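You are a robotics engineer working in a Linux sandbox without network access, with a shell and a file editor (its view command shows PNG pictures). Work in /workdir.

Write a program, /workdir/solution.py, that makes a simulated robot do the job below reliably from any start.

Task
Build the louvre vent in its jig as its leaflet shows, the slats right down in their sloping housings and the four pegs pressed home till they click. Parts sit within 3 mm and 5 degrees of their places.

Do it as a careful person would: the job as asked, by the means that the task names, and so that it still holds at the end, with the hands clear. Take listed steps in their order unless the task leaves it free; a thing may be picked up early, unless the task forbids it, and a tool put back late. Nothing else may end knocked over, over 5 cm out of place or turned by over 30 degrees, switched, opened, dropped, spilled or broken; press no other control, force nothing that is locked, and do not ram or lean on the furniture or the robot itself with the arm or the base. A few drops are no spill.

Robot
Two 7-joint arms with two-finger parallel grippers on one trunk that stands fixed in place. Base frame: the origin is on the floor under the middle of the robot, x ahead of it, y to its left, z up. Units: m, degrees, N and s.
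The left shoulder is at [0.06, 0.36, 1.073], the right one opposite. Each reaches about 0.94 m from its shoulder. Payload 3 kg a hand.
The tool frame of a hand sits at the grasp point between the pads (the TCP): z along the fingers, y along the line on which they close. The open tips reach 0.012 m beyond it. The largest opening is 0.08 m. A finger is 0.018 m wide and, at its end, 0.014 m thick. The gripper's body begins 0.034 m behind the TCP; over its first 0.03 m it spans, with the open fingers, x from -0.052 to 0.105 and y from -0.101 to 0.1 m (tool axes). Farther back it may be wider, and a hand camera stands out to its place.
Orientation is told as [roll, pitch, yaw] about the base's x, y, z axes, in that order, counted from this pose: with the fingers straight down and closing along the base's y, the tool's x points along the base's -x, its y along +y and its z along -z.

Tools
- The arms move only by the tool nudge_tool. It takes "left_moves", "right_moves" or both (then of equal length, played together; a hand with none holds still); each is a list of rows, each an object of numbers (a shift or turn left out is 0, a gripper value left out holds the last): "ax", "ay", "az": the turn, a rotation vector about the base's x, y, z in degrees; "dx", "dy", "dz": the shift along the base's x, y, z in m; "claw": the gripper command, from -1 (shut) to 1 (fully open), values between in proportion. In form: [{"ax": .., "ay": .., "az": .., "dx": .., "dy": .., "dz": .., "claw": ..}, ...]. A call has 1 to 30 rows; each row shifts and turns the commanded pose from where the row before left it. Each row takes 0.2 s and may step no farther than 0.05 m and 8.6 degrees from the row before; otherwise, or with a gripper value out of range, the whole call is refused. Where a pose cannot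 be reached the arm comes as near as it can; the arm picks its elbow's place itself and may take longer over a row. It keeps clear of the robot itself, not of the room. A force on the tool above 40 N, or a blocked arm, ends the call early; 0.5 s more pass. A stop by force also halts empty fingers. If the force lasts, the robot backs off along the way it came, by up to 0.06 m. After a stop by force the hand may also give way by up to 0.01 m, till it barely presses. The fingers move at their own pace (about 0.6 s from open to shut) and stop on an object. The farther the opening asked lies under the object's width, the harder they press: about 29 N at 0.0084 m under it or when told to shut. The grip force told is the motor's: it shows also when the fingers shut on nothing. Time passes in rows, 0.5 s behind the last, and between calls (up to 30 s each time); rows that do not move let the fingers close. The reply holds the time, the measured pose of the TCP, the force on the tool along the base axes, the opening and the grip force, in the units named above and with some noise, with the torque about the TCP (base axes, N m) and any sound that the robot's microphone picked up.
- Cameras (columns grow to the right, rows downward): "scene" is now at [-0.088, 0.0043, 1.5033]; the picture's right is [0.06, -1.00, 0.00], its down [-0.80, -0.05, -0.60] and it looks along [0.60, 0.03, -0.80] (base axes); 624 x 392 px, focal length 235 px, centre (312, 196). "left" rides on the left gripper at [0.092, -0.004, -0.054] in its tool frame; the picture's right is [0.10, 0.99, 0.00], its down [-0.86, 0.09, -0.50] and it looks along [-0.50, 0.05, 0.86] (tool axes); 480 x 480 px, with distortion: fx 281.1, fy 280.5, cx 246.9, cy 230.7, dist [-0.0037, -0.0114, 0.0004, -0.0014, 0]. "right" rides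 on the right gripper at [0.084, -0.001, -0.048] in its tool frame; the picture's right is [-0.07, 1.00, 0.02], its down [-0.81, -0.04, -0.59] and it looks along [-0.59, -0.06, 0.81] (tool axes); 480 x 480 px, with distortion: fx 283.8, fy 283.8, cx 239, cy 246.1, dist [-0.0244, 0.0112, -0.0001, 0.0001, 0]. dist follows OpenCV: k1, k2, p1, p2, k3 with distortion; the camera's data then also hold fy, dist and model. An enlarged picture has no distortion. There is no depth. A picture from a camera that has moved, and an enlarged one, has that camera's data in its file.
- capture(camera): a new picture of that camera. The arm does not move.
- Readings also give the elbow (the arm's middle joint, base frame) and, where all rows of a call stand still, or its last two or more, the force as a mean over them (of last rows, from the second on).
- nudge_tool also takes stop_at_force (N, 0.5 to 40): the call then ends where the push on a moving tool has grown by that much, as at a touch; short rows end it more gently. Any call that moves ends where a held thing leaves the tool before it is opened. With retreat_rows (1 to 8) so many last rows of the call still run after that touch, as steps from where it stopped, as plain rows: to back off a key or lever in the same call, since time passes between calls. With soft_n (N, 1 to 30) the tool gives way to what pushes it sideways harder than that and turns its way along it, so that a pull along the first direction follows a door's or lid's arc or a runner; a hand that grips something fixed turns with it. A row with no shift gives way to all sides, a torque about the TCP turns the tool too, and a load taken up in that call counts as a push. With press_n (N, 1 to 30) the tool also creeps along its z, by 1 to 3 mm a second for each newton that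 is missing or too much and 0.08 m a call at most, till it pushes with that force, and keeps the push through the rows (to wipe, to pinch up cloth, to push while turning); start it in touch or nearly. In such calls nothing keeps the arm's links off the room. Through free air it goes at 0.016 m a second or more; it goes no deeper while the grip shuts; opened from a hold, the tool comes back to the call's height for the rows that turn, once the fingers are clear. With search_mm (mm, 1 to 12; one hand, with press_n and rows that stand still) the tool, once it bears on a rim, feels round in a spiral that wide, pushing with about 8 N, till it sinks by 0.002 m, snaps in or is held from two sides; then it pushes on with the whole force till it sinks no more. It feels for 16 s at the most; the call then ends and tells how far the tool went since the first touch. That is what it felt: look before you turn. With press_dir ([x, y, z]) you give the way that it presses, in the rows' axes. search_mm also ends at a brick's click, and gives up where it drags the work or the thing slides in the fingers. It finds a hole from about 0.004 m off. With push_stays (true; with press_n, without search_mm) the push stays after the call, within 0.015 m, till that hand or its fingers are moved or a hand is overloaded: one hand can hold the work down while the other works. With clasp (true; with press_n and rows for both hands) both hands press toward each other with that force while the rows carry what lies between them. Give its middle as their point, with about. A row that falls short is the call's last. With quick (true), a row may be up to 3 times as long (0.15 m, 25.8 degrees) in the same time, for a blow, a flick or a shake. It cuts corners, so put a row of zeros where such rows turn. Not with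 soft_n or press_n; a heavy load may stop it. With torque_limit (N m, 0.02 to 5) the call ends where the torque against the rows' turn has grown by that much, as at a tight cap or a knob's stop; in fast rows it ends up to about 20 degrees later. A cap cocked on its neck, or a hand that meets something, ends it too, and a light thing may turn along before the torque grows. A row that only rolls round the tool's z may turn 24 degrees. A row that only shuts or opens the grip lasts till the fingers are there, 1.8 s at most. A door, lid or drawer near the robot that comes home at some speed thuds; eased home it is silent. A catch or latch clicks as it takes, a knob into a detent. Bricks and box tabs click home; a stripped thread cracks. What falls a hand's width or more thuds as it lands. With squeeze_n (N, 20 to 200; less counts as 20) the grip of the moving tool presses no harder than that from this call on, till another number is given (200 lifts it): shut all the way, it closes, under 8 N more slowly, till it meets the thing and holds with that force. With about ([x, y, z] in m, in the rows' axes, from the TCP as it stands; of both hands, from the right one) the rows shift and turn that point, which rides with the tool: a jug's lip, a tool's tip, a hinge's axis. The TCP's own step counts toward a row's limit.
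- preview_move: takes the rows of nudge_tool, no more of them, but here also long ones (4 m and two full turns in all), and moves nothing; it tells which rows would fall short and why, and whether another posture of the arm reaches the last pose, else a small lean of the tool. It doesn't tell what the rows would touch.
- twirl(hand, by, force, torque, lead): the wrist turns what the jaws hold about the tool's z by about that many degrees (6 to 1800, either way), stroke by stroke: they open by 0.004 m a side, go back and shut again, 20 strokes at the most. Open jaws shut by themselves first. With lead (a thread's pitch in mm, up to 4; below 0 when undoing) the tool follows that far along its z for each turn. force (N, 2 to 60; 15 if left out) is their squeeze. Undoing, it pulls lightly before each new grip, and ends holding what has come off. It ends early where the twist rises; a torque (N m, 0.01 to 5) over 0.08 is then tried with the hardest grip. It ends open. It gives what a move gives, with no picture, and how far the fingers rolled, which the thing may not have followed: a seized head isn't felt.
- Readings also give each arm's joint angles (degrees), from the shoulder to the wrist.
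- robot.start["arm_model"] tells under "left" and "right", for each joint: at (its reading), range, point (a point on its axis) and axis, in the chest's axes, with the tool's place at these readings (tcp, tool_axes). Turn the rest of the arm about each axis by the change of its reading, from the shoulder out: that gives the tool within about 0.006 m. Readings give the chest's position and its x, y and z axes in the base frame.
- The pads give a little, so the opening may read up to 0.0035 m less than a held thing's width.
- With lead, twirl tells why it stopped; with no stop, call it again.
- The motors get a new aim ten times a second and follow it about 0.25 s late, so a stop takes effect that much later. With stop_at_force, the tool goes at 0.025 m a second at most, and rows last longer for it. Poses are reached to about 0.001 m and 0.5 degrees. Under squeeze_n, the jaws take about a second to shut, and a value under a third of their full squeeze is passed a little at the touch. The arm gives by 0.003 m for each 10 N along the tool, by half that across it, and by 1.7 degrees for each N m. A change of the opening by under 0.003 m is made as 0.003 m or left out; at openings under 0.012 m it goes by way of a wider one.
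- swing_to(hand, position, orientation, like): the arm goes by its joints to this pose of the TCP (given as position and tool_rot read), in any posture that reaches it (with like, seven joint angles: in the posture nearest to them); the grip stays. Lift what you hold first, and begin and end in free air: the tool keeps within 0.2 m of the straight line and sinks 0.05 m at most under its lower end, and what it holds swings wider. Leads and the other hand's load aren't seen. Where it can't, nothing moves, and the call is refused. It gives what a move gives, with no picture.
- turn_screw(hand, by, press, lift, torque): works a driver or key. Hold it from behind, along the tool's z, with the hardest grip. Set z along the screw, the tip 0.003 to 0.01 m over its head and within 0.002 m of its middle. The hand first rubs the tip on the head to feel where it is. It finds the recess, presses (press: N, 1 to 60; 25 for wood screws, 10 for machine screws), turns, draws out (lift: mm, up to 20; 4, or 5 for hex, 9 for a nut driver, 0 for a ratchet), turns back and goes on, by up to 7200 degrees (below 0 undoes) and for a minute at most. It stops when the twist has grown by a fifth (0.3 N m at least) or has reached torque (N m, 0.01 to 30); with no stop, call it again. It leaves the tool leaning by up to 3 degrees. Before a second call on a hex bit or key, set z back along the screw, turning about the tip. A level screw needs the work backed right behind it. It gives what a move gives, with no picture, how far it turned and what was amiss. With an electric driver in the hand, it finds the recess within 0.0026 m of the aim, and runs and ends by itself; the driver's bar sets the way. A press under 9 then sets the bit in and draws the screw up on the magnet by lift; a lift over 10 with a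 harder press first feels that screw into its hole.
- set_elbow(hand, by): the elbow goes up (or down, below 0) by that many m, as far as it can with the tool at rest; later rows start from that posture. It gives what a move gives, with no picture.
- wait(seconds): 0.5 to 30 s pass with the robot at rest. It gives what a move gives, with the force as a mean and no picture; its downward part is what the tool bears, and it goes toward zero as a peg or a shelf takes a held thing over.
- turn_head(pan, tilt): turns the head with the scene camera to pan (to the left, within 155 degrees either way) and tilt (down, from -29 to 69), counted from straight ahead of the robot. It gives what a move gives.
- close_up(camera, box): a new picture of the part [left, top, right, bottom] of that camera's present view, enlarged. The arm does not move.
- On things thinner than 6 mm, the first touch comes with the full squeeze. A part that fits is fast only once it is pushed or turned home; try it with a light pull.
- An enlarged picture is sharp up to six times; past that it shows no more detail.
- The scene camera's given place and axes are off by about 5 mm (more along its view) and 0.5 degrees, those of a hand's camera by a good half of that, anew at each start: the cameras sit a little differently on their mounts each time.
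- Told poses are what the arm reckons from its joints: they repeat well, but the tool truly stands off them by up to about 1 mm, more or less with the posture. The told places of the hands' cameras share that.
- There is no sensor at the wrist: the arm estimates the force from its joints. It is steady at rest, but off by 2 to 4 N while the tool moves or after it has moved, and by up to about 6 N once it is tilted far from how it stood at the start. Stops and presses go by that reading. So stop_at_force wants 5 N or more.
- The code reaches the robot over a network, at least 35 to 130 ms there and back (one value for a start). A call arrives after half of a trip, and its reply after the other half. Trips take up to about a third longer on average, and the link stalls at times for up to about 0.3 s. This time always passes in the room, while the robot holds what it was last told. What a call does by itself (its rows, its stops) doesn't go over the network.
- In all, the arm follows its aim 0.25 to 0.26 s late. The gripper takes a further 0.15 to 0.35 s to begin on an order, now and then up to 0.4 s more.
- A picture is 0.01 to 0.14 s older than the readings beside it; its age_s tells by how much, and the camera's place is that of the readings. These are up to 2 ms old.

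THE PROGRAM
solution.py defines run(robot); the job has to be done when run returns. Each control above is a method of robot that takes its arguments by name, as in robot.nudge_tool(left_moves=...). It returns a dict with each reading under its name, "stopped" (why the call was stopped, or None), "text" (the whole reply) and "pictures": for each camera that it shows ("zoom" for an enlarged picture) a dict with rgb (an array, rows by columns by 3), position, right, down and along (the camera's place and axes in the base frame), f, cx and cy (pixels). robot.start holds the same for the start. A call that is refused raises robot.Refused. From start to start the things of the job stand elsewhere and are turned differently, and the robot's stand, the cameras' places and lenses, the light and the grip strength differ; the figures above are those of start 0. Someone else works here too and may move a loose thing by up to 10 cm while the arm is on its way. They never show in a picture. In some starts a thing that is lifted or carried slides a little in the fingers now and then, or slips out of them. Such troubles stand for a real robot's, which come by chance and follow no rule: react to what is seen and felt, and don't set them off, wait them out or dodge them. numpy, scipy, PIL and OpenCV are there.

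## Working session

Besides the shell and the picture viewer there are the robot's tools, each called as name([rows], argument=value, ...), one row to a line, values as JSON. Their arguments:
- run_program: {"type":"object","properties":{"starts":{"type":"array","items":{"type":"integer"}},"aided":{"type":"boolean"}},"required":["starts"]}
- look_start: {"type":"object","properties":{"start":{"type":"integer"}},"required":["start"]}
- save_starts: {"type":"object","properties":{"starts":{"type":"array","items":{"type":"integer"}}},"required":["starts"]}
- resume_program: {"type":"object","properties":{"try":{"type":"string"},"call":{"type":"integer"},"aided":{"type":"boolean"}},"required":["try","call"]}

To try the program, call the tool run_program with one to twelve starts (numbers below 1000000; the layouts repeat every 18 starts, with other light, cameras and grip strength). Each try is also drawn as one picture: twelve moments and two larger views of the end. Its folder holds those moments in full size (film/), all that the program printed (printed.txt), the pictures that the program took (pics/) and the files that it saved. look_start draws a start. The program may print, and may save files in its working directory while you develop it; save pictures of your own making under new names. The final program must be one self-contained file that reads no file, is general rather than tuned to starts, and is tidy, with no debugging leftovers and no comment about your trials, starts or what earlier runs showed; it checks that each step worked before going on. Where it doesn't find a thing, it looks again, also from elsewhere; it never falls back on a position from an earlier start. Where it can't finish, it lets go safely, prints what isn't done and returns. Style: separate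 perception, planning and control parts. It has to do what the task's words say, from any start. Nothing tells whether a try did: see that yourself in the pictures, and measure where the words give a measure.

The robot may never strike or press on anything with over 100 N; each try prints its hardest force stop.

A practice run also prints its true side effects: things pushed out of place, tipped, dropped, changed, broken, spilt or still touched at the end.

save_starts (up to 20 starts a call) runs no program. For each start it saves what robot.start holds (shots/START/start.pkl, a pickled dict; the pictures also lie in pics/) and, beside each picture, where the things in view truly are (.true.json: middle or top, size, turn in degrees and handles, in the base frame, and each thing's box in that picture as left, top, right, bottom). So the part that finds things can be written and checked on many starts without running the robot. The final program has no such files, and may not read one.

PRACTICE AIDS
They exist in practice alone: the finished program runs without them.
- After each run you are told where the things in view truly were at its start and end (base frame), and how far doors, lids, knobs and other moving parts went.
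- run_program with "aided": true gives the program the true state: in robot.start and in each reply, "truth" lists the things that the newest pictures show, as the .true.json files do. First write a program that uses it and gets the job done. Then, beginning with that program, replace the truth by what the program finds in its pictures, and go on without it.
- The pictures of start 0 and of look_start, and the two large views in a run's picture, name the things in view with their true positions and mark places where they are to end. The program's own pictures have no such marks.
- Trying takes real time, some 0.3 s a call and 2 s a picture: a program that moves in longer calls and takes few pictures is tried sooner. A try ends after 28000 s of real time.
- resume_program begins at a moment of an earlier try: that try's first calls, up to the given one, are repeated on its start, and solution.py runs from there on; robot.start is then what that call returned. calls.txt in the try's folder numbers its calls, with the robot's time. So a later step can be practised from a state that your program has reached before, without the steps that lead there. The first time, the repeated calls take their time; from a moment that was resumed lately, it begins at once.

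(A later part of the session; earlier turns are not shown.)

```bash
cd /workdir && sed -n 331,604p dev/src/e_planning.py
```

```text
        """The cheapest move of a part to one of the landings, which all come in the same way; or None."""
        best, way = None, landings[0].way
        for arm, grips, take_costs, take_joints in takings:
            costs, joints = self.grip_costs(arm, grips, [landing.pose for landing in landings], way, obstacles)
            costs += take_costs + np.abs(joints - take_joints).max(2) / 400 + [[landing.cost] for landing in landings]
            if landings[0].seat:
                costs[:, [not arm.can_guide(thing.shape, grip) for grip in grips]] = np.inf
            for flat in np.argsort(costs, axis=None)[:8]:
                row, column = divmod(flat, len(grips))
                if costs[row, column] >= (best.cost if best else np.inf):
                    break
                landing = landings[row]
                over_part = self.backed_off(arm, take_joints[column], thing.way * HOVER)
                over_landing = self.backed_off(arm, joints[row, column], way * (landing.hover - landing.rise))
                if over_part is not None and over_landing is not None:
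                    best = Move(costs[row, column], arm, thing, grips[column], landing, over_part, over_landing)
        return best

    def free_spots(self, thing, obstacles):
        """Groups of poses in which the part can be put down, a group for each spot, roomy and near ones first."""
        shape, jig, groups = thing.shape, self.bench.jig.pose, []
        rest = max(shape.rests[-1:] + shape.odd_rests * thing.fallen, key=lambda rest: rest[2, :3] @ thing.pose[2, :3])
        spots = np.array(list(itertools.product(np.arange(-0.28, 0.27, 0.02), np.arange(-0.19, 0.08, 0.02))))
        if shape.name == 'peg':
            spots = spots[(spots[:, 0] > -0.25) & (spots[:, 1] > -0.18)]
        poses = jig @ planar(np.array([(x, y, k * np.pi / 4) for x, y in spots for k in range(8)])) @ rest
        gaps = shape.solid.gaps(poses, obstacles + thing.solid, 0.04)
        room = (gaps * (gaps > 0.014) * self.bench.bears(shape, poses)).reshape(-1, 8) / 0.04
        away = np.linalg.norm(poses[::8, :3, 3] - thing.pose[:3, 3], axis=1)
        merit = np.where(room.any(1), room.max(1) + room.mean(1) - 2 * away, -np.inf)
        while len(groups) < 10 and np.isfinite(merit.max()):
            best = merit.argmax()
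            groups.append(poses.reshape(-1, 8, 4, 4)[best, room[best] > 0])
            merit[np.linalg.norm(spots - spots[best], axis=1) < 0.05] = -np.inf
        return groups

    def move_to_right(self, thing, obstacles):
        """A move that gives a fallen bar a quarter turn: held by one end, it is set down over the bench's edge."""
        shape, jig = thing.shape, self.bench.jig.pose
        length = shape.half.argmax()
        rests = shape.odd_rests[:2] if thing.pose[2, 2] < -0.7 else shape.rests[-1:]
        if shape.name == 'slat':
            rests = rests + [rests[0] @ turn(X, 180)]
        places = [(x, FRONT + shape.half[length] - overhang, (k + (length == 0) / 2) * np.pi)
                  for x in np.arange(-0.26, 0.2, 0.04) for overhang in (0.038, 0.05) for k in (0, 1)]
        poses = np.concatenate([jig @ planar(np.array(places)) @ rest for rest in rests])
        landings = [Landing(pose, Z, 0.02 / gap, exit=jig[:3, 1] * -0.05)
                    for pose, gap in zip(poses, shape.solid.gaps(poses, obstacles)) if gap > 6 * MM]
        grips = [grip for grip in grips_for(thing) if abs(grip.pose[length, 3]) > 0.8 * shape.half[length]]
        takings = self.takings_with(grips, thing, obstacles, len(grips))
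        return self.best_move(thing, takings, landings, obstacles) if landings else None

    def move_for_new_grip(self, thing, takings, seat, obstacles):
        """The cheapest move to a free spot from which the part can then be brought into the seat; or None."""
        groups, landings = self.free_spots(thing, obstacles), landings_in(seat, self.bench.jig.pose)
        if not groups or not takings:
            return None
        onward = []
        for arm in self.arms:
            grips = [grip for grip in grips_for(Thing(thing.shape, groups[0][0])) if arm.can_guide(thing.shape, grip)]
            costs, _ = self.grip_costs(arm, grips, [landing.pose for landing in landings], landings[0].way, obstacles)
            costs = (costs + [[landing.cost] for landing in landings]).min(0) + [g.cost for g in grips]
            chosen = np.argsort(costs)[:8]
            onward.append((arm, [grips[i] for i in chosen], costs[chosen]))
        takings, moves = [(arm, *(column[:16] for column in rest)) for arm, *rest in takings], []
        for poses in groups:
            later = np.min([(self.grip_costs(arm, chosen, poses, Z, obstacles)[0] + costs).min(1)
                            for arm, chosen, costs in onward], axis=0)
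            move = self.best_move(thing, takings, [Landing(pose, Z, cost) for pose, cost in zip(poses, later)], obstacles)
            moves += [move] if move else []
            if len(moves) == 4:
                break
        return cheapest(moves)

    def is_clear(self, seat, without):
        """Whether no loose part lies in the way into the seat."""
        path = self.bench.jig.pose @ shifted(seat.pose, np.outer(np.arange(6) * 0.01, seat.way))
        loose = sum((thing.solid for thing in self.bench.loose if thing not in without), Boxes())
        return seat.shape.solid.gaps(path, loose).min() > 3.5 * MM

    def move_toward(self, seats, ignored=()):
        """The best next move for one of the seats, as if the ignored things weren't there; or None."""
        moves, tried = [], []
        for thing in self.bench.loose:
            fitting = [seat for seat in seats if seat.shape is thing.shape and self.is_clear(seat, [thing, *ignored])]
            if fitting and thing not in ignored:
                obstacles = self.bench.obstacles([thing, *ignored])
                if thing.fallen:
                    moves.append(self.move_to_right(thing, obstacles))
                    continue
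                takings = self.takings(thing, obstacles)
                tried.append((thing, takings, fitting[0], obstacles))
                moves.append(self.best_move(thing, takings, landings_in(fitting[0], self.bench.jig.pose), obstacles))
        if not any(move and move.cost < 7 for move in moves):
            moves += [self.move_for_new_grip(*case) for case in tried]
        return cheapest(moves)

    def move_on(self, move, held, seat=None):
        """A move for a part as it is held now: into the seat or, without one, to a free spot; or None."""
        takings = [(move.arm, [Grip(inverse(held), move.grip.width)], np.zeros(1), move.arm.joints[None])]
        if not seat:
            return self.move_aside(move.thing, takings)
        return self.best_move(move.thing, takings, landings_in(seat, self.bench.jig.pose), self.bench.obstacles())

    def move_aside(self, thing, takings=None):
        """The cheapest move of a part to a free spot; or None."""
        obstacles = self.bench.obstacles([thing])
        takings = self.takings(thing, obstacles) if takings is None else takings
        moves = [self.best_move(thing, takings, [Landing(pose, Z) for pose in poses], obstacles)
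                 for poses in self.free_spots(thing, obstacles)[:6]]
        return cheapest(moves)

    def hardship(self, thing, obstacles):
        """What it costs to take a part or, if it can't be taken, a figure that grows with its distance."""
        away = min(np.linalg.norm(thing.pose[:3, 3] - arm.kinematics.shoulder) for arm in self.arms)
        return min((costs[0] for _, _, costs, _ in self.takings(thing, obstacles, 1)), default=20 + 200 * away)

    def sweep(self, thing):
        """A move without a grip: the fingertips slide the part along the bench to a better place. Or None."""
        obstacles, level, options = self.bench.obstacles([thing]), thing.shape.core.moved(thing.pose).bottom(), []
        along, worthwhile = thing.pose[:3, thing.shape.half.argmax()], self.hardship(thing, obstacles) - 3
        for degrees in range(0, 360, 30 if thing.pose[2, 2] < 0.7 else 180) if abs(along[2]) < 0.3 else ():
            direction = unit(apply(turn(Z, degrees), along) * (1, 1, 0))
            track, sweeps = track_for(thing, direction, obstacles), {}
            path = shifted(thing.pose, track)
            path = path[:1 + np.cumprod(self.bench.bears(thing.shape, path, 0.02)[1:]).sum()]
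            for arm in self.arms if len(path) > 2 else ():
                touches = list(touches_on(thing) if thing.fallen else touches_behind(thing, direction, arm.hand(0), level))
                costs, joints = self.grip_costs(arm, touches, path[:1], Z, obstacles)
                costs = costs[0] + [touch.cost + 3 * (1 - abs(direction @ along)) for touch in touches]
                chosen = [i for i in np.argsort(costs)[:60] if np.isfinite(costs[i])]
                onward = np.maximum.accumulate(self.grip_costs(arm, [touches[i] for i in chosen], path, Z, obstacles)[0])
                for k, totals in enumerate(costs[chosen] + onward - onward[0]) if chosen else ():
                    best = chosen[totals.argmin()]
                    over = self.backed_off(arm, joints[0, best], Z * HOVER)
                    if k > 1 and over is not None and np.isfinite(totals.min()):
                        move = Move(totals.min(), arm, thing, touches[best], Landing(path[k], Z), over, over, track[1:k + 1])
                        sweeps[k] = cheapest([move, sweeps.get(k)])
            for k in sorted(sweeps)[::-3]:
                later = self.hardship(Thing(thing.shape, path[k]), obstacles)
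                sweeps[k].cost += later
                options += [sweeps[k]] if later < worthwhile else []
        return cheapest(options)

    def make_room(self, seats, bound):
        """A move that clears another part off, if the seats can then be served for less than `bound`; or None."""
        wanted = self.bench.parts_for(seats)
        places = [t.pose for t in wanted] + [self.bench.jig.pose @ seat.pose for seat in seats]
        for thing in sorted(self.bench.loose, key=lambda t: min(distance(t.pose, place) for place in places))[:8]:
            then = thing not in wanted and self.move_toward(seats, [thing])
            aside = then and then.cost < bound and (self.move_aside(thing) or self.sweep(thing))
            if aside:
                return aside
        return None

    def next_move(self, seats):
        """A move toward one of the seats or, where there is no good one, a move that makes way for it; or None."""
        move = self.move_toward(seats)
        if not move:
            wanted = self.bench.parts_for(seats)
            return (self.make_room(seats, np.inf) or cheapest(self.move_aside(t) for t in wanted if t.fallen)
                    or cheapest(map(self.sweep, wanted)))
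        if move.cost > 10 and move.thing.shape.name != 'peg':
            return self.make_room(seats, move.cost - 3) or move
        return cheapest([move, move.cost > 12 and self.sweep(move.thing)])

    def opening_for(self, arm, pose, width, way, obstacles):
        """The widest useful opening for which the fingers have room at this pose."""
        gaps = {extra: self.hand_gaps(arm.hand(width + extra), pose[None], way, obstacles)[0]
                for extra in (14 * MM, 10 * MM, 7 * MM, EASE)}
        return width + next(extra for extra, gap in gaps.items() if gap >= min(gaps[EASE], 3 * MM) - 0.1 * MM)

    def pressing(self, seat):
        """Where shut fingertips press a part home: (arm, tool pose when it is home, posture before the press)."""
        home, way = self.bench.jig.pose @ seat.pose, self.bench.jig.pose[:3, :3] @ seat.way
        top = home @ shift(Z * seat.shape.half[2]) @ turn(X, 180)
        leans = [(0, X)] + [(degrees, axis) for degrees in (-12, 12) for axis in (X, Y)]
        cases = list(itertools.product(range(0, 360, 15 if seat.shape.name == 'peg' else 90), leans))
        poses = np.array([top @ turn(Z, about) @ turn(axis, lean) @ shift(-Z * TIP) for about, (lean, axis) in cases])
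        options = []
        for arm in self.arms:
            costs, joints = self.access(arm, poses, 0.0, way, self.bench.obstacles([seat.thing]))
            costs += [abs(lean) / 6 + (0 if arm.at_work else 2) + arm.handicap for _, (lean, _) in cases]
            options += [(costs[i], arm, poses[i], joints[i]) for i in np.argsort(costs)[:4] if np.isfinite(costs[i])]
        for _, arm, pose, joints in sorted(options, key=lambda option: option[0]):
            before = self.backed_off(arm, joints, way * PRESS_HOVER)
            if before is not None:
                return arm, pose, before
        raise Setback(f'no hand can press the {seat.name}')

    def viewpoint(self, arm, target, reach, headings=range(0, 360, 30), pitches=(0, 15, 30), without=()):
        """The easiest posture that aims the hand's camera at a point from `reach` away: (cost, posture)."""
        poses = []
        for degrees, pitch in itertools.product(headings, pitches):
            tool = downward((self.bench.jig.pose @ turn(Z, degrees))[:3, 1], pitch)
            poses.append(shift(target - apply(tool @ arm.camera, Z * reach)) @ tool)
        costs, joints = self.access(arm, np.array(poses), WIDE, Z * 0, self.bench.obstacles().grown(0.02))
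        cover, lifted = self.bench.cover(without), np.array([target + Z * 2 * MM])
        costs += [6 * cover.hide(lifted, (pose @ arm.camera)[:3, 3])[0] for pose in poses]
        return costs.min() + arm.handicap, joints[costs.argmin()]

    def parking(self, arm):
        """A posture high up at the arm's own side, out of the head camera's view, with a free way to the work."""
        side, tall = np.sign(arm.kinematics.shoulder[1]), self.bench.tall()
        places = np.array([(x, side * y, 1.24) for y in np.arange(0.08, 0.39, 0.05) for x in (0.4, 0.46, 0.52)])
        costs, joints = self.access(arm, shifted(downward(Y, 0), places), WIDE, Z * 0, tall.grown(0.04))
        _, (at_work,) = self.postures(arm, shifted(downward(Y, 0), [self.bench.jig.pose[:3, 3] + (0, -0.1, 0.2)]))
        costs += [5 * (self.link_gaps(arm, np.linspace(posture, at_work, 15), tall).min() < 0.02) for posture in joints]
        costs -= 12 * np.abs(places[:, 1])
        return joints[costs.argmin()] if np.isfinite(costs.min()) else arm.joints

    def route(self, arm, goal, load):
        """Postures through which the arm can swing to the goal; `load` is the hand and what it holds."""
        top = BENCH.moved(self.bench.jig.pose)
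        tall = self.tall(arm)
        obstacles = self.bench.solids() + self.bench.clutter + top + tall

        def room(joints):
            poses = arm.kinematics.forward(joints)[0]
            gaps = load.gaps(poses, obstacles, 0.012).min(), self.link_gaps(arm, joints, tall).min(initial=0.015)
            return poses[:, :3, 3], np.array(gaps)

        def free(start, end):
            points, gaps = room(np.linspace(start, end, int(np.abs(end - start).max() / 1.5) + 2))
            stray = np.linalg.norm(points - np.linspace(points[0], points[-1], len(points)), axis=1).max()
            return (gaps >= margins).all() and stray < 0.17 and points[:, 2].min() > points[[0, -1], 2].min() - 0.04

        start = arm.joints
        ends, margins = room(np.array([start, goal]))
        margins -= 2 * MM
        if free(start, goal):
            return [goal]
        halfway = (start + goal) / 2
        bulge = ends.mean(0) - arm.kinematics.forward(halfway)[0][0, :3, 3]
        for up, out in ((0.02, 0), (0.05, 0), (0.03, 0.06), (0.1, 0), (0.08, 0.1), (0.16, 0.04), (0.24, 0.1)):
            away = Z * up - self.bench.jig.pose[:3, 1] * out
            first, last = (self.backed_off(arm, joints, away) for joints in (start, goal))
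            middle = self.backed_off(arm, halfway, bulge + away)
            for stops in ([middle], [first], [last], [first, last], [first, middle, last]):
                path = [start, *stops, goal]
                if all(stop is not None for stop in stops) and all(map(free, path, path[1:])):
                    return path[1:]
        path = random_path(start, goal, arm.kinematics.limits + (8, -8), free)
        if not path:
            arm.handicap += 3
            raise Setback(f'the {arm.side} arm finds no free way')
        return path


def random_path(start, goal, limits, free):
    """Grows trees of free swings from both ends till they meet. Returns the postures after the start, or None."""
    trees, chance = ([[start]], [[goal]]), np.random.default_rng(0)

    def nearest(tree, posture):
        return sorted(tree, key=lambda path: np.linalg.norm((path[-1] - posture) * (3, 3, 3, 3, 2, 2, 1)))

    for attempt in range(3000):
        grown, other = trees[attempt % 2], trees[1 - attempt % 2]
        stop = start + (goal - start) * chance.random(7) + chance.normal(0, 5 + attempt / 100, 7)
        branch = nearest(grown, stop)[0]
        stop = np.clip(stop + (branch[-1] - stop) * chance.choice((0, 0.5, 0.75)), *limits.T)
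        if not (free(stop, stop) and free(branch[-1], stop)):
            continue
        grown.append(branch + [stop])
        ending = next((path for path in nearest(other, stop)[:2] if free(stop, path[-1])), None)
        if ending:
            rest, path = (grown[-1] + ending[::-1])[::-1 if attempt % 2 else 1], []
            while len(rest) > 1:
                rest = rest[next((k for k in range(len(rest) - 1, 1, -1) if free(rest[0], rest[k])), 1):]
                path.append(rest[0])
            return path
    return None
```

```bash
cd /workdir && cat dev/src/f_control.py; cat dev/lib.py dev/tail.py dev/drop.py dev/RS dev/D dev/L dev/build.sh
```

```text
# ======================================================================================================
# Control
# ======================================================================================================

class Setback(Exception):
    """Something went otherwise than planned. The greater its weight, the less a new try promises."""

    def __init__(self, message, weight=1):
        super().__init__(message)
        self.weight = weight


class Rig:
    """The link to the robot, its newest readings and its head camera."""

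    def __init__(self, robot):
        self.robot, self.readings = robot, dict(robot.start)
        self.arms = [Arm(self, side) for side in ('left', 'right')]
        self.head_mount, self.clicks = np.eye(4), 0

    def call(self, control, **arguments):
        try:
            reply = getattr(self.robot, control)(**arguments)
        except self.robot.Refused as refusal:
            raise Setback(f'{control} was refused: {refusal}') from refusal
        self.readings.update(reply)
        self.clicks += any(sound in reply['text'] for sound in ('click', 'snap'))
        return reply

    def enlarged(self, camera, corner, size):
        box = [int(v) for v in (*corner, *np.add(np.asarray(corner, int), size))]
        return self.call('close_up', camera=camera, box=box)['pictures']['zoom']

    def look(self, points, sharpness):
        """A view of the points from the head, joined from tiles of about this focal length."""
        whole = View(self.robot.start['pictures']['scene'], self.head_mount)
        pixels = np.clip(whole.project(np.reshape(points, (-1, 3))), 0, whole.size)
        tile = (whole.size * min(1.0, whole.f / sharpness)).astype(int)
        counts = np.ceil(np.ptp(pixels, axis=0) / (tile - 2)).astype(int)
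        first = (pixels.min(0) + pixels.max(0) - counts * (tile - 2)) / 2
        corners = [np.clip(first + index * (tile - 2), 0, whole.size - tile) for index in np.ndindex(*counts)]
        return View.joined([self.enlarged('scene', corner, tile) for corner in corners], self.head_mount)


class Arm:
    """One arm with its gripper and its camera."""

    ROW = 0.2

    def __init__(self, rig, side):
        self.rig, self.side = rig, side
        start = rig.readings
        chest = frame(np.transpose(start['chest axes']), start['chest position'])
        self.kinematics = Kinematics(start['arm_model'][side], chest)
        self.lens = View(start['pictures'][side])
        self.bracket, self.mount = inverse(self.pose) @ self.lens.told, np.eye(4)
        self.parking, self.at_work, self.way_out = self.joints, False, Z
        self.handicap = 0.0     # grows where this arm gets stuck, so that the other one is tried
        self.misses = []        # tool poses that haven't got it a part, and aren't worth a second try

    def reading(self, name):
        return np.array(self.rig.readings[f'{self.side}_{name}'], float)

    @property
    def pose(self):
        axes = Rotation.from_euler('xyz', self.reading('tool_rot'), degrees=True).as_matrix()
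        return frame(axes * (-1, 1, -1), self.reading('position'))

    @property
    def camera(self):
        """The camera's pose in the tool frame."""
        return self.bracket @ self.mount

    @property
    def joints(self):
        return self.reading('joint angles')

    @property
    def gap(self):
        return float(self.reading('finger_gap'))

    def hand(self, opening=None):
        return hand_boxes(self.gap if opening is None else opening, self.camera)

    def fingers(self):
        """The boxes of the hand that stand in its camera's view."""
        return self.hand()[5:-1].grown(MM).moved(self.pose)

    def can_guide(self, shape, grip):
        """Whether the grip will do for seating the part. Of a slat, the camera has to see the nearer end."""
        if shape.name != 'slat' or not grip.firm:
            return grip.firm
        self.lens.pose = grip.pose @ self.camera
        end = shape.half * (np.sign(grip.pose[0, 0]), 0, 1)
        return abs(grip.pose[0, 3]) < 0.55 * shape.half[0] and self.lens.contains(self.lens.project(end), 22)

    def rows(self, rows, **options):
        return self.rig.call('nudge_tool', **{f'{self.side}_moves': rows}, **options)

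    def move(self, *goals, speed=0.06, guard=None, press=None):
        """Goes straight from pose to pose. Returns False if a touch of `guard` newtons or anything else stopped it."""
        rows = []
        for start, end in zip((self.pose, *goals), goals):
            count = int(max(distance(start, end) / (speed * self.ROW), angle(start, end) / 4)) + 1
            step = np.r_[end[:3, 3] - start[:3, 3], np.degrees(rotation_between(start, end))] / count
            rows += [dict(zip(('dx', 'dy', 'dz', 'ax', 'ay', 'az'), step.tolist()))] * count
        options = {'stop_at_force': guard} if guard else {'press_n': press} if press else {}
        return not any(self.rows(rows[i:i + 30], **options)['stopped'] for i in range(0, len(rows), 30))

    def move_by(self, vector, **options):
        return self.move(shift(vector) @ self.pose, **options)

    def swing(self, start, end):
        """Goes by the joints from one posture to another; a stretch that is refused is split, at last done in rows."""
        poses = self.kinematics.forward(np.linspace(start, end, 4))[0]
        turned = Rotation.from_matrix(poses[-1, :3, :3] * (-1, 1, -1)).as_euler('xyz', degrees=True)
        try:
            arrived = not self.rig.call('swing_to', hand=self.side, position=poses[-1, :3, 3].tolist(),
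                                        orientation=turned.tolist(), like=end.tolist())['stopped']
        except Setback:
            if np.abs(end - start).max() > 25:
                self.swing(start, (start + end) / 2)
                return self.swing((start + end) / 2, end)
            arrived = self.move(*poses[1:])
        if not arrived:
            raise Setback(f"the {self.side} arm was stopped on its way: {self.rig.readings['stopped']}")

    def open(self, opening):
        if abs(opening - self.gap) > MM:
            self.rows([{'claw': float(np.clip(opening / 0.04 - 1, -1, 1))}])

    def shut(self):
        self.rows([{'claw': -1.0}, {}])

    def holds(self, grip):
        return grip.width - 4.5 * MM < self.gap < grip.approach.width + 2.5 * MM if grip.firm else self.gap > 3 * MM

    def press(self, force, seconds):
        """Pushes along the fingers."""
        self.rows([{}] * round(seconds / self.ROW), press_n=force)

    def look(self, points=None):
        """A view from the hand, once it has come to rest, enlarged to the points if any are given."""
        self.rig.call('wait', seconds=0.6)
        corner, size = np.zeros(2), self.lens.size.min()
        if points is not None:
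            self.lens.pose = self.pose @ self.camera
            pixels = np.clip(self.lens.project(np.reshape(points, (-1, 3))), 0, size)
            side = int(np.clip(np.ptp(pixels, axis=0).max(), size / 3, size))
            corner, size = np.clip((pixels.min(0) + pixels.max(0) - side) / 2, 0, size - side), side
        return View(self.rig.enlarged(self.side, corner, size), self.mount)


import sys; sys.path.insert(0,"/workdir/dev")
import glob,json,time,pickle,sys
for _f in sorted(glob.glob('/workdir/dev/src/*.py')): exec(compile(open(_f).read(),_f,'exec'))
np.set_printoptions(precision=3,suppress=True,linewidth=170)
def pic(f):
    p=json.load(open(f[:-3]+'json'));p['rgb']=cv2.imread(f)[...,::-1].copy();return p
def draw(view,sights,im=None,col=(255,0,255)):
    im=np.clip(view.image,0,255).astype(np.uint8)[...,::-1].copy() if im is None else im
    for s in sights:
        if len(s.shown)==0: continue
        for q in view.project(apply(s.pose,s.shape.points[s.shown])): cv2.circle(im,tuple((q*16).astype(int)),10,col,-1,cv2.LINE_AA,4)
        cv2.putText(im,'%s %.2f'%(s.shape.name[:4],s.score),tuple(view.project(s.pose[:3,3]).astype(int)),0,.4,(0,255,255),1)
    return im
def sheet(ims,cols,out='/workdir/pics/a.png',h=None):
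    if h: ims=[cv2.resize(i,None,fx=h/i.shape[0],fy=h/i.shape[0],interpolation=cv2.INTER_AREA) for i in ims]
    H=max(i.shape[0] for i in ims);W=max(i.shape[1] for i in ims);M=np.zeros((-(-len(ims)//cols)*H,cols*W,3),np.uint8)
    for k,i in enumerate(ims): M[k//cols*H:,k%cols*W:][:i.shape[0],:i.shape[1]]=i
    cv2.imwrite(out,M)
from P import rawpic
class FakeRobot:
    class Refused(Exception): pass
def state(f,start=None):
    """Builder from a saved state"""
    import re
    s=pickle.load(open(f,'rb')); start=start or re.search(r'start(\d+)',f).group(1)
    r=FakeRobot(); r.start=pickle.load(open('/workdir/shots/%d/start.pkl'%(int(start)%18),'rb'))
    b=Builder(r); b.rig.readings.update(s['readings']); b.rig.head_mount=s['head']
    for a,(m,p,w,br) in zip(b.arms,s['arms']): a.mount,a.parking,a.at_work,a.bracket=m,p,w,br
    B=b.bench=Bench(s['jig'],s['scale']); sh={x.shape.name:x.shape for x in B.seats}
    B.loose=[Thing(sh[n],p) for n,p in s['loose']]
    for x,p,d in zip(B.seats,s['placed'],s['done']):
        x.thing=None if p is None else Thing(x.shape,p); x.done=d
    for n,(h,p) in s['fix'].items():
        if n=='leaflet': B.leaflet=Thing(leaflet_shape(h[0]/MM),p)
        elif 'comb' not in n: B.holders.append(Thing(next(x for x in B.holder_shapes if x.name==n.strip()),p))
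    B.relief=s.get('relief',np.nan)
    B.clutter=Boxes(*s['clutter']); b.planner=Planner(B,b.arms); return b
def plot(b,k=900,extra=()):
    B=b.bench; im=np.full((int(.46*k),int(.8*k),3),255,np.uint8); H=inverse(B.jig.pose)
    def box(bx,col,fill=False):
        for c in bx.moved(H).corners():
            q=cv2.convexHull(((c[:,:2]*(1,-1)+(.33,.2))*k).astype(np.int32)); cv2.fillPoly(im,[q],col) if fill else cv2.polylines(im,[q],True,col)
    for i in range(len(B.clutter.poses)): g=int(225-B.clutter.halves[i,2]*4000); box(B.clutter[[i]],(g,g,g),True)
    for t in B.things(): box(t.solid,(0,0,255) if t in B.loose else (0,120,0))
    box(BENCH.moved(B.jig.pose),(0,0,0))
    for e in extra: box(e,(255,0,0))
    return im
def last(run): return sorted(glob.glob('/workdir/runs/%s/s*.pkl'%run),key=lambda f:int(f.split('/s')[-1][:-4]))[-1]
def show(f,only=None):
    b=state(f);B=b.bench;P=b.planner;H=inverse(B.jig.pose)
    if only is not None: B.loose=[t for t in B.loose if abs((H@t.pose)[0,3]-only)<.012]
    t0=time.time();m=P.next_move(B.open_seats());print('%.1fs'%(time.time()-t0),m and (m.thing.shape.name,m.arm.side,float(round(m.cost,1)),float(round(m.grip.width*1000)),(H@m.thing.pose)[:2,3],(H@m.landing.pose)[:2,3]))
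    return b,m
def first(run): return sorted(glob.glob('/workdir/runs/%s/s*.pkl'%run),key=lambda f:int(f.split('/s')[-1][:-4]))[0]
def newest(s): return [os.path.basename(d) for d in sorted(glob.glob('/workdir/runs/*_start*')) if int(d.split('start')[-1].split('_')[0])%18==s and glob.glob(d+'/s0*.pkl')][-1]
import os
def dry(f,verbose=False):
    """plans the whole job from a saved state, moving things by decree"""
    b=state(f);B=b.bench;P=b.planner;H=inverse(B.jig.pose);out=[];R=b.rig.readings
    def swing(arm,s,e): R[arm.side+'_joint angles']=e
    Arm.swing=swing
    old=P.route
    def route(*a):
        t=time.time();p=old(*a)
        if time.time()-t>2 or len(p)>2: out.append('<route %d %.0fs>'%(len(p),time.time()-t))
        return p
    P.route=route
    for a in b.arms: a.parking=P.parking(a);swing(a,0,a.parking);a.at_work=False
    out.append('park %.2f'%b.arms[0].kinematics.forward(b.arms[0].parking)[0][0,1,3])
    try:
      for k in range(40):
        seats=B.open_seats()
        if not seats or not B.parts_for(seats): break
        m=P.next_move(seats)
        if not m: out.append('NO WAY %s'%[((H@t.pose)[:2,3]*1000).round().tolist() for t in B.parts_for(seats)]);break
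        a=m.arm;out.append('%s%s%s%.0f'%(a.side[0].upper(),m.thing.shape.name.split()[-1][:2],'' if m.landing.seat else '>' if m.track is None else '~',m.cost))
        if verbose: print(out[-1],(H@m.thing.pose)[:2,3],(H@m.landing.pose)[:2,3],m.grip.pose[:3,3],m.landing.rise)
        R[a.side+'_finger_gap']=.08;b.bring(a,m.over_part)
        if m.grip.width:
            R[a.side+'_finger_gap']=m.grip.width;B.loose.remove(m.thing);b.move,b.held=m,inverse(m.grip.pose);b.bring(a,m.over_landing);b.move=None
            if not m.landing.seat: B.loose.append(m.thing)
        m.thing.pose=m.landing.pose
        s=m.landing.seat
        if s:
            m.thing.pose=B.jig.pose@s.pose;s.thing=m.thing;a,_,j=P.pressing(s);b.bring(a,j);s.done=True
      for a in b.arms: b.park(a)
    except Setback as e: out.append('SETBACK %s'%e)
    print(' '.join(out),'| left',sum(not s.done for s in B.seats),flush=True);return b
def zoomplot(b,k=2000,extra=(),x=(.13,.43),y=(-.2,.1)):
    im=plot(b,k,extra); return im[int((.2-y[1])*k):int((.2-y[0])*k),int((.33+x[0])*k):int((.33+x[1])*k)]
def V(run,n): return cv2.imread('/workdir/runs/%s/v%03d.jpg'%(run,n))
def S(run,n): return '/workdir/runs/%s/s%03d.pkl'%(run,n)
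def hview(run,n,b=None):
    """hand view taken at (my) call n, with the mount of the arm at work"""
    import re
    b=b or state(last(run));d='/workdir/runs/'+run
    k=n-(sum(int(m)<n for m in re.findall(r'#(\d+) \w+ was refused',open(d+'/log.txt').read())) if run<'030' else 0)
    p=pic(rawpic(d,k));t=[json.loads(l) for l in open(d+'/truth.jsonl')];t=[x for m,x in t if m<=n][-1][-1]
    i=int(np.argmin([np.linalg.norm(np.array(q)[:3,3]-p['position']) for q in t['poses']]));a=b.arms[i]
    v=View(p,a.mount);v.hand=a.hand(t['gaps'][i])[5:-1].grown(MM).moved(np.array(t['poses'][i]));return v

def sview(run,n,b):
    """head view joined from the tiles that end at (my) call n"""
    import re
    d='/workdir/runs/'+run
    k=n-(sum(int(m)<n for m in re.findall(r'#(\d+) \w+ was refused',open(d+'/log.txt').read())) if run<'030' else 0)
    ps=[]
    while 1:
        try: p=pic(rawpic(d,k))
        except ValueError: break
        ps.insert(0,p);k-=1
    return View.joined(ps,b.rig.head_mount)

def combs(b):
    """adds the rack to an old state"""
    B=b.bench
    if B.holding('rack'): return b
    B.holders+=[Thing(next(x for x in B.holder_shapes if x.name=='rack'),B.jig.pose@shift((.2145-.05*B.scale,.029,0)))]
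    c=(inverse(B.jig.pose)@B.clutter.poses)[:,:3,3]
    B.clutter=B.clutter[~((c[:,0]<.3)&(c[:,1]>-.07))]
    B.clutter=B.clutter.moved(shift(Z*(B.jig.pose[2,3]-B.clutter.bottom()))); return b
_state=state
state=lambda *a: combs(_state(*a))

def truth(run,n,word,b):
    T=[json.loads(l) for l in open('/workdir/runs/%s/truth.jsonl'%run)];J=inverse(b.bench.jig.pose)
    return ['%d %d %d t%d'%(*(J@[*x['centre'],1])[:3]*1000,x.get('tilt',0)) for x in [t for k,t in T if k<=n][-1] if word in x['name']]
def desc(B,t):
    p=inverse(B.jig.pose)@t.pose;return '%d %d %d t%d'%(*p[:3,3]*1000,np.degrees(np.arccos(np.clip(p[2,2],-1,1))))
def refind(run,n,word,head=True,sn=None):
    """forgets all loose parts of a kind and searches the view again"""
    b=state(S(run,sn or n));B=b.bench;v=sview(run,n,b) if head else hview(run,n,b)
    B.loose=[t for t in B.loose if word not in t.shape.name];seen=[];old=B.check
    def acc(*a):
        seen.append(old(*a));return seen[-1]
    B.holders=B.holding('block');combs(b);B.check=acc;t0=time.time();B.take_in(v,Boxes() if head else v.hand,tipped=True)
    got=[max((s for s in seen if s.pose is t.pose),key=lambda s:s.score) for t in B.loose if word in t.shape.name]
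    print(run,n,'%ds'%(time.time()-t0),[desc(B,s)+' %.2f'%s.score for s in got],'| true',truth(run,n,word,b));return b,v,got
def cands(b,v,word,k=5):
    B=b.bench;sh=[s.shape for s in B.seats if word in s.shape.name][0]
    f=sorted(B.candidates(v,sh,getattr(v,'hand',Boxes()),True),key=lambda s:-s.score)[:k]
    print('  ',[desc(B,s)+' %.2f g%d'%(s.score,1000*s.shape.solid.gaps(s.pose,B.solids()+BENCH.moved(B.jig.pose))[0]) for s in f]);return f


# ---- development logging
import time as _time
_log = open('log.txt', 'w')
def LOG(*a):
    print(*[np.round(x, 2).tolist() if isinstance(x, (np.ndarray, float)) else x for x in a], file=_log, flush=True)
LOGS = []
def _tw(p):
    return np.r_[p[:3, 3] * 1000, Rotation.from_matrix(p[:3, :3]).as_rotvec(degrees=True)].round(1)
_S = dict(n=0, view=None, sights=[], b=None)
def _flush():
    v = _S['view']
    if v is None: return
    im = np.clip(v.image, 0, 255).astype(np.uint8)[..., ::-1].copy()
    for k, (name, q, sc) in enumerate(_S['sights']):
        for p in q: cv2.circle(im, tuple((p * 16).astype(int)), 10, [(255, 0, 255), (255, 255, 0), (0, 255, 0), (0, 0, 255)][k % 4], -1, cv2.LINE_AA, 4)
    if im.shape[0] == 480: im = im[::-1, ::-1].copy()
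    cv2.putText(im, ' '.join('%s%d' % (n[:3], s * 100) for n, _, s in _S['sights']), (3, im.shape[0] - 6), 0, .45, (0, 255, 255), 1)
    cv2.imwrite('v%03d.jpg' % v.n, im); _S['view'] = None
def _wrap(owner, name):
    def deco(f):
        old = getattr(owner, name) if owner else globals()[name]
        new = lambda *a, **k: f(old, *a, **k)
        setattr(owner, name, new) if owner else globals().__setitem__(name, new)
    return deco
@_wrap(View, '__init__')
def _(old, self, *a, **k):
    old(self, *a, **k); self.n = _S['n']
@_wrap(None, 'locate')
def _(old, view, shape, *a, **k):
    s = old(view, shape, *a, **k)
    if _S['view'] is not view: _flush(); _S['view'] = view; _S['sights'] = []
    if len(s.shown):
        q = view.project(apply(s.pose, shape.points[s.shown])); L = _S['sights']
        same = [x for x in L if np.linalg.norm(x[1].mean(0) - q.mean(0)) < (25 if view.size[0] > 480 else 90) and (x[0] == shape.name or view.size[0] > 480)]
        if all(x[2] < s.score for x in same) and (s.score > .66 or len(L) < 4):
            _S['sights'] = [x for x in L if not any(x is y for y in same)] + [(shape.name, q, s.score)]
    _S['last'] = s
    return s
@_wrap(Rig, 'call')
def _(old, self, control, **k):
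    _S['n'] += 1
    try: r = old(self, control, **k)
    except Setback as e: LOG('   #%d' % _S['n'], str(e)); _S['n'] -= 1; raise
    extra = [l for l in r['text'].split('\n') if l and l.split(':')[0] not in r and control != 'close_up' and 'head pan' not in l]
    if (r['stopped'] and k.get('stop_at_force') not in (6.01, 10.01)) or extra: LOG('   #%d' % _S['n'], control, str(r['stopped']).replace('the force on the tool', 'F')[11:70] if r['stopped'] else '', [e[:90] for e in extra if not e.startswith('stopped')])
    if any(w in r['text'] for w in ('heard',)): LOG('   #%d' % _S['n'], [l[:70] for l in r['text'].split('\n') if any(w in l for w in ('heard',))])
    if r.get('truth'):
        import json
        open('truth.jsonl', 'a').write(json.dumps([_S['n'], r['truth'] + [dict(name='TOOL', poses=[a.pose for a in self.arms], gaps=[a.gap for a in self.arms], joints=[a.joints for a in self.arms])]], default=lambda o: o.tolist()) + '\n')
    if _S['b'] and control in ('swing_to', 'nudge_tool'):
        a = self.arms[0]; _, c, rad = a.kinematics.forward(a.joints); g = (BENCH_BACK[1:2].moved(_S['b'].jig.pose).distance_to(c) - rad).min()
        if g < .008 and g < _S.get('g', 1) - .002: LOG('   #%d POST' % _S['n'], control, round(g * 1000), 'from', round(_S.get('g', 1) * 1000))
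        _S['g'] = g
    if r['stopped'] and ('limit' in r['stopped'] or 'blocked' in r['stopped']): LOG('   #%d HARD' % _S['n'], r['stopped'][:200])
    if control == 'swing_to':
        d = np.abs(np.array(r[k['hand'] + '_joint angles']) - k['like']).max()
        if d > 6: LOG('   #%d swing off' % _S['n'], np.array(k['like']).round(), np.array(r[k['hand'] + '_joint angles']).round())
    return r
@_wrap(None, 'calibrate')
def _(old, views, *a):
    r = old(views, *a); LOG('calibrate', len(views), _tw(r[0]), round(r[1], 4), 'mount', _tw(r[2]), r[3]); return r
@_wrap(Bench, 'take_in')
def _(old, self, view, *a, **k):
    t = _time.time(); old(self, view, *a, **k); _S['b'] = self
    LOG('#%d take_in %.0fs missing' % (_S['n'], _time.time() - t), {s.name: n for s, n in self.missing().items()})
@_wrap(Planner, 'next_move')
def _(old, self, seats):
    import pickle
    b = self.bench
    pickle.dump(dict(jig=b.jig.pose, scale=b.scale, loose=[(t.shape.name, t.pose) for t in b.loose], placed=[s.thing and s.thing.pose for s in b.seats], done=[s.done for s in b.seats],
                     fix={t.shape.name + ' ' * i: (t.shape.half, t.pose) for i, t in enumerate([b.leaflet] + b.holders)}, clutter=(b.clutter.poses, b.clutter.halves), head=self.arms[0].rig.head_mount, relief=b.relief,
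                     start={k: {c: {x: y for x, y in p.items() if x != 'rgb'} for c, p in v.items()} if k == 'pictures' else v for k, v in self.arms[0].rig.robot.start.items()},
                     arms=[(a.mount, a.parking, a.at_work, a.bracket) for a in self.arms], readings={k: v for k, v in self.arms[0].rig.readings.items() if k != 'pictures'}), open('s%03d.pkl' % _S['n'], 'wb'))
    t = _time.time(); m = old(self, seats)
    if m: LOG('#%d PLAN %.0fs' % (_S['n'], _time.time() - t), m.arm.side, m.thing.shape.name, (inverse(b.jig.pose) @ m.thing.pose)[:2, 3], '->', m.landing.seat.name if m.landing.seat else (inverse(b.jig.pose) @ m.landing.pose)[:2, 3],
              'cost', float(m.cost), 'grip', (m.grip.pose[:3, 3] * 1000).round(), 'w%d s%d' % (m.grip.width * 1000, angle(m.grip.pose, m.grip.approach.pose)), 'tilts', [round(float(np.degrees(np.arccos(-(p @ m.grip.pose)[2, 2] * .99999)))) for p in (m.thing.pose, m.landing.pose)], 'rise', round(m.landing.rise * 1000))
    return m
@_wrap(Builder, 'take')
def _(old, self, m):
    p = m.thing.pose
    try: old(self, m)
    finally: LOG(' #%d take' % _S['n'], float(_S['last'].score), _tw(inverse(p) @ m.thing.pose), 'gap', m.arm.gap * 1000)
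@_wrap(Builder, 'sight')
def _(old, self, *a, **k):
    LOGS.clear(); h = self.held; d = old(self, *a, **k); m = self.move; ref = m.landing.pose
    LOG(' #%d sight' % _S['n'], LOGS, [round(s[2] * 100) for s in _S['sights'] if s[0] == 'assembly'], *(['slid', _tw(self.held @ inverse(h))] if np.abs(_tw(self.held @ inverse(h))).max() > .45 else []), 'drift', ((d @ ref - ref)[:3, 3] * 1000).round(1), 'at', _tw(inverse(d @ ref) @ m.arm.pose @ self.held), 'F', m.arm.reading('wrist_force').round())
    return d
@_wrap(Builder, 'level')
def _(old, self, d):
    h = self.held; old(self, d); LOG(' #%d level slid' % _S['n'], _tw(self.held @ inverse(h)), 'gap', self.move.arm.gap * 1000)
@_wrap(Builder, 'inspect')
def _(old, self, arm, seat):
    try: r = old(self, arm, seat)
    except Setback: LOG(' #%d inspect failed' % _S['n'], [round(s[2] * 100) for s in _S['sights']]); raise
    LOG(' #%d inspect' % _S['n'], seat.name, [round(s[2] * 100) for s in _S['sights']], 'out', r[0] and r[0] * 1000, _tw(inverse(self.bench.jig.pose @ seat.pose) @ seat.thing.pose)); return r
@_wrap(None, 'run')
def _(old, robot):
    t = _time.time()
    try: old(robot)
    finally: _flush(); LOG('end %.0fs real' % (_time.time() - t))

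# ---- stress: the first carry to each seat is dropped somewhere on its way
_dropped=set(); _rng=None
@_wrap(Builder,'travel')
def _(old,self,arm,joints):
    global _rng
    m=self.move
    _rng=_rng or np.random.default_rng(int(abs(self.rig.robot.start['left_position'][0])*1e4))
    if m and m.arm is arm and m.landing.seat and m.landing.seat.name not in _dropped and any(w in m.landing.seat.name for w in DROP):
        _dropped.add(m.landing.seat.name)
        goal=self.planner.route(arm,joints,arm.hand()+m.thing.shape.solid.moved(self.held))[0]
        f=_rng.uniform(0.02,0.95); arm.swing(arm.joints,arm.joints+(goal-arm.joints)*f); arm.open(arm.gap+.008)
        LOG('#%d FORCED DROP'%_S['n'],f,_tw(inverse(self.bench.jig.pose)@arm.pose@self.held)); arm.shut()
        raise Setback('forced drop',0)
    return old(self,arm,joints)
#!/usr/bin/env python3
# RS run n [test.py] : builds solution.py for resume_program at call n (state sNNN.pkl); test.py may define test(b)
import sys,re,pickle,base64,zlib,subprocess,numpy as np
run,n=sys.argv[1],int(sys.argv[2])
st=pickle.load(open('/workdir/shots/%d/start.pkl'%(int(re.search(r'start(\d+)',run).group(1))%18),'rb'))
st={k:st[k] for k in st if k!='truth'}
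for p in st['pictures'].values(): p['rgb']=np.zeros_like(p['rgb'])
s=pickle.load(open('/workdir/runs/%s/s%03d.pkl'%(run,n),'rb'))
if 'start' in s:
    st={**s['start'],'pictures':{k:{**p,'rgb':st['pictures'][k]['rgb']} for k,p in s['start']['pictures'].items()}}
blob=base64.b64encode(zlib.compress(pickle.dumps((st,s))))
open('/tmp/rs.py','w').write('''
def test(b):
    for step in b.bench.steps: b.work_through(step)
def run(robot):
    import pickle,base64,zlib
    st,s=pickle.loads(zlib.decompress(base64.b64decode(%r)))
    class Proxy:
        start=st
        def __getattr__(self,k): return getattr(robot,k)
    b=Builder(Proxy()); b.rig.readings.update(s['readings']); b.rig.readings.update(robot.start); b.rig.head_mount=s['head']
    for a,(m,p,w,br) in zip(b.arms,s['arms']): a.mount,a.parking,a.at_work,a.bracket=m,p,w,br
    B=b.bench=Bench(s['jig'],s['scale']); sh={x.shape.name:x.shape for x in B.seats}
    B.loose=[Thing(sh[n],p) for n,p in s['loose']]
    for x,p,d in zip(B.seats,s['placed'],s['done']):
        x.thing=None if p is None else Thing(x.shape,p); x.done=d
    for n,(h,p) in s['fix'].items():
        if n=='leaflet': B.leaflet=Thing(leaflet_shape(h[0]/MM),p)
        elif 'comb' not in n: B.holders.append(Thing(next(x for x in B.holder_shapes if x.name==n.strip()),p))
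    if not B.holding('rack'): B.holders+=[Thing(next(x for x in B.holder_shapes if x.name=='rack'),B.jig.pose@shift((.2145-.05*B.scale,.029,0)))]
    B.clutter=Boxes(*s['clutter']); B.relief=s.get('relief',np.nan); b.planner=Planner(B,b.arms); _S['n']=%d; _S['b']=B
    try: test(b)
    except Setback as e: print('Stopped',e)
    finally: _flush()
    print('left',sum(not x.done for x in B.seats))
'''%(blob,n)+(open(sys.argv[3]).read() if len(sys.argv)>3 else ''))
subprocess.run(['/workdir/dev/build.sh','/tmp/rs.py'])
import os
print('call',n-sum(int(m)<n for m in re.findall(r'#(\d+) \w+ was refused',open('/workdir/runs/%s/log.txt'%run).read())) if run<'030' else n)
#!/bin/bash
# D layouts.. : dry runs (planner only), two at a time
printf '%s\n' "$@" | OMP_NUM_THREADS=1 OPENBLAS_NUM_THREADS=1 xargs -P2 -I{} bash -c 'echo "t=time.time();import io,contextlib
o=io.StringIO()
with contextlib.redirect_stdout(o): dry(first(newest({})))
print({},\"%ds\"%(time.time()-t),o.getvalue().strip())" | /workdir/dev/R'
#!/bin/bash
# L start [grep pattern] : newest log of that start
d=$(ls -d /workdir/runs/*_start$1* | grep -E "start$1(\$|_)" | tail -1); echo $d
grep -E "${2:-.}" $d/log.txt | sed -e 's/\.0\b//g; s/-0\([], ]\)/0\1/g; s/, / /g' | cut -c1-${W:-170}
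#!/bin/bash
# build.sh [final] : concatenates the sources; without "final" the logging tail is added
cd /workdir/dev; cat src/*.py > ../solution.py
[ "$1" = final ] || cat tail.py $@ >> ../solution.py
python3 -m py_compile ../solution.py && wc -l ../solution.py
```

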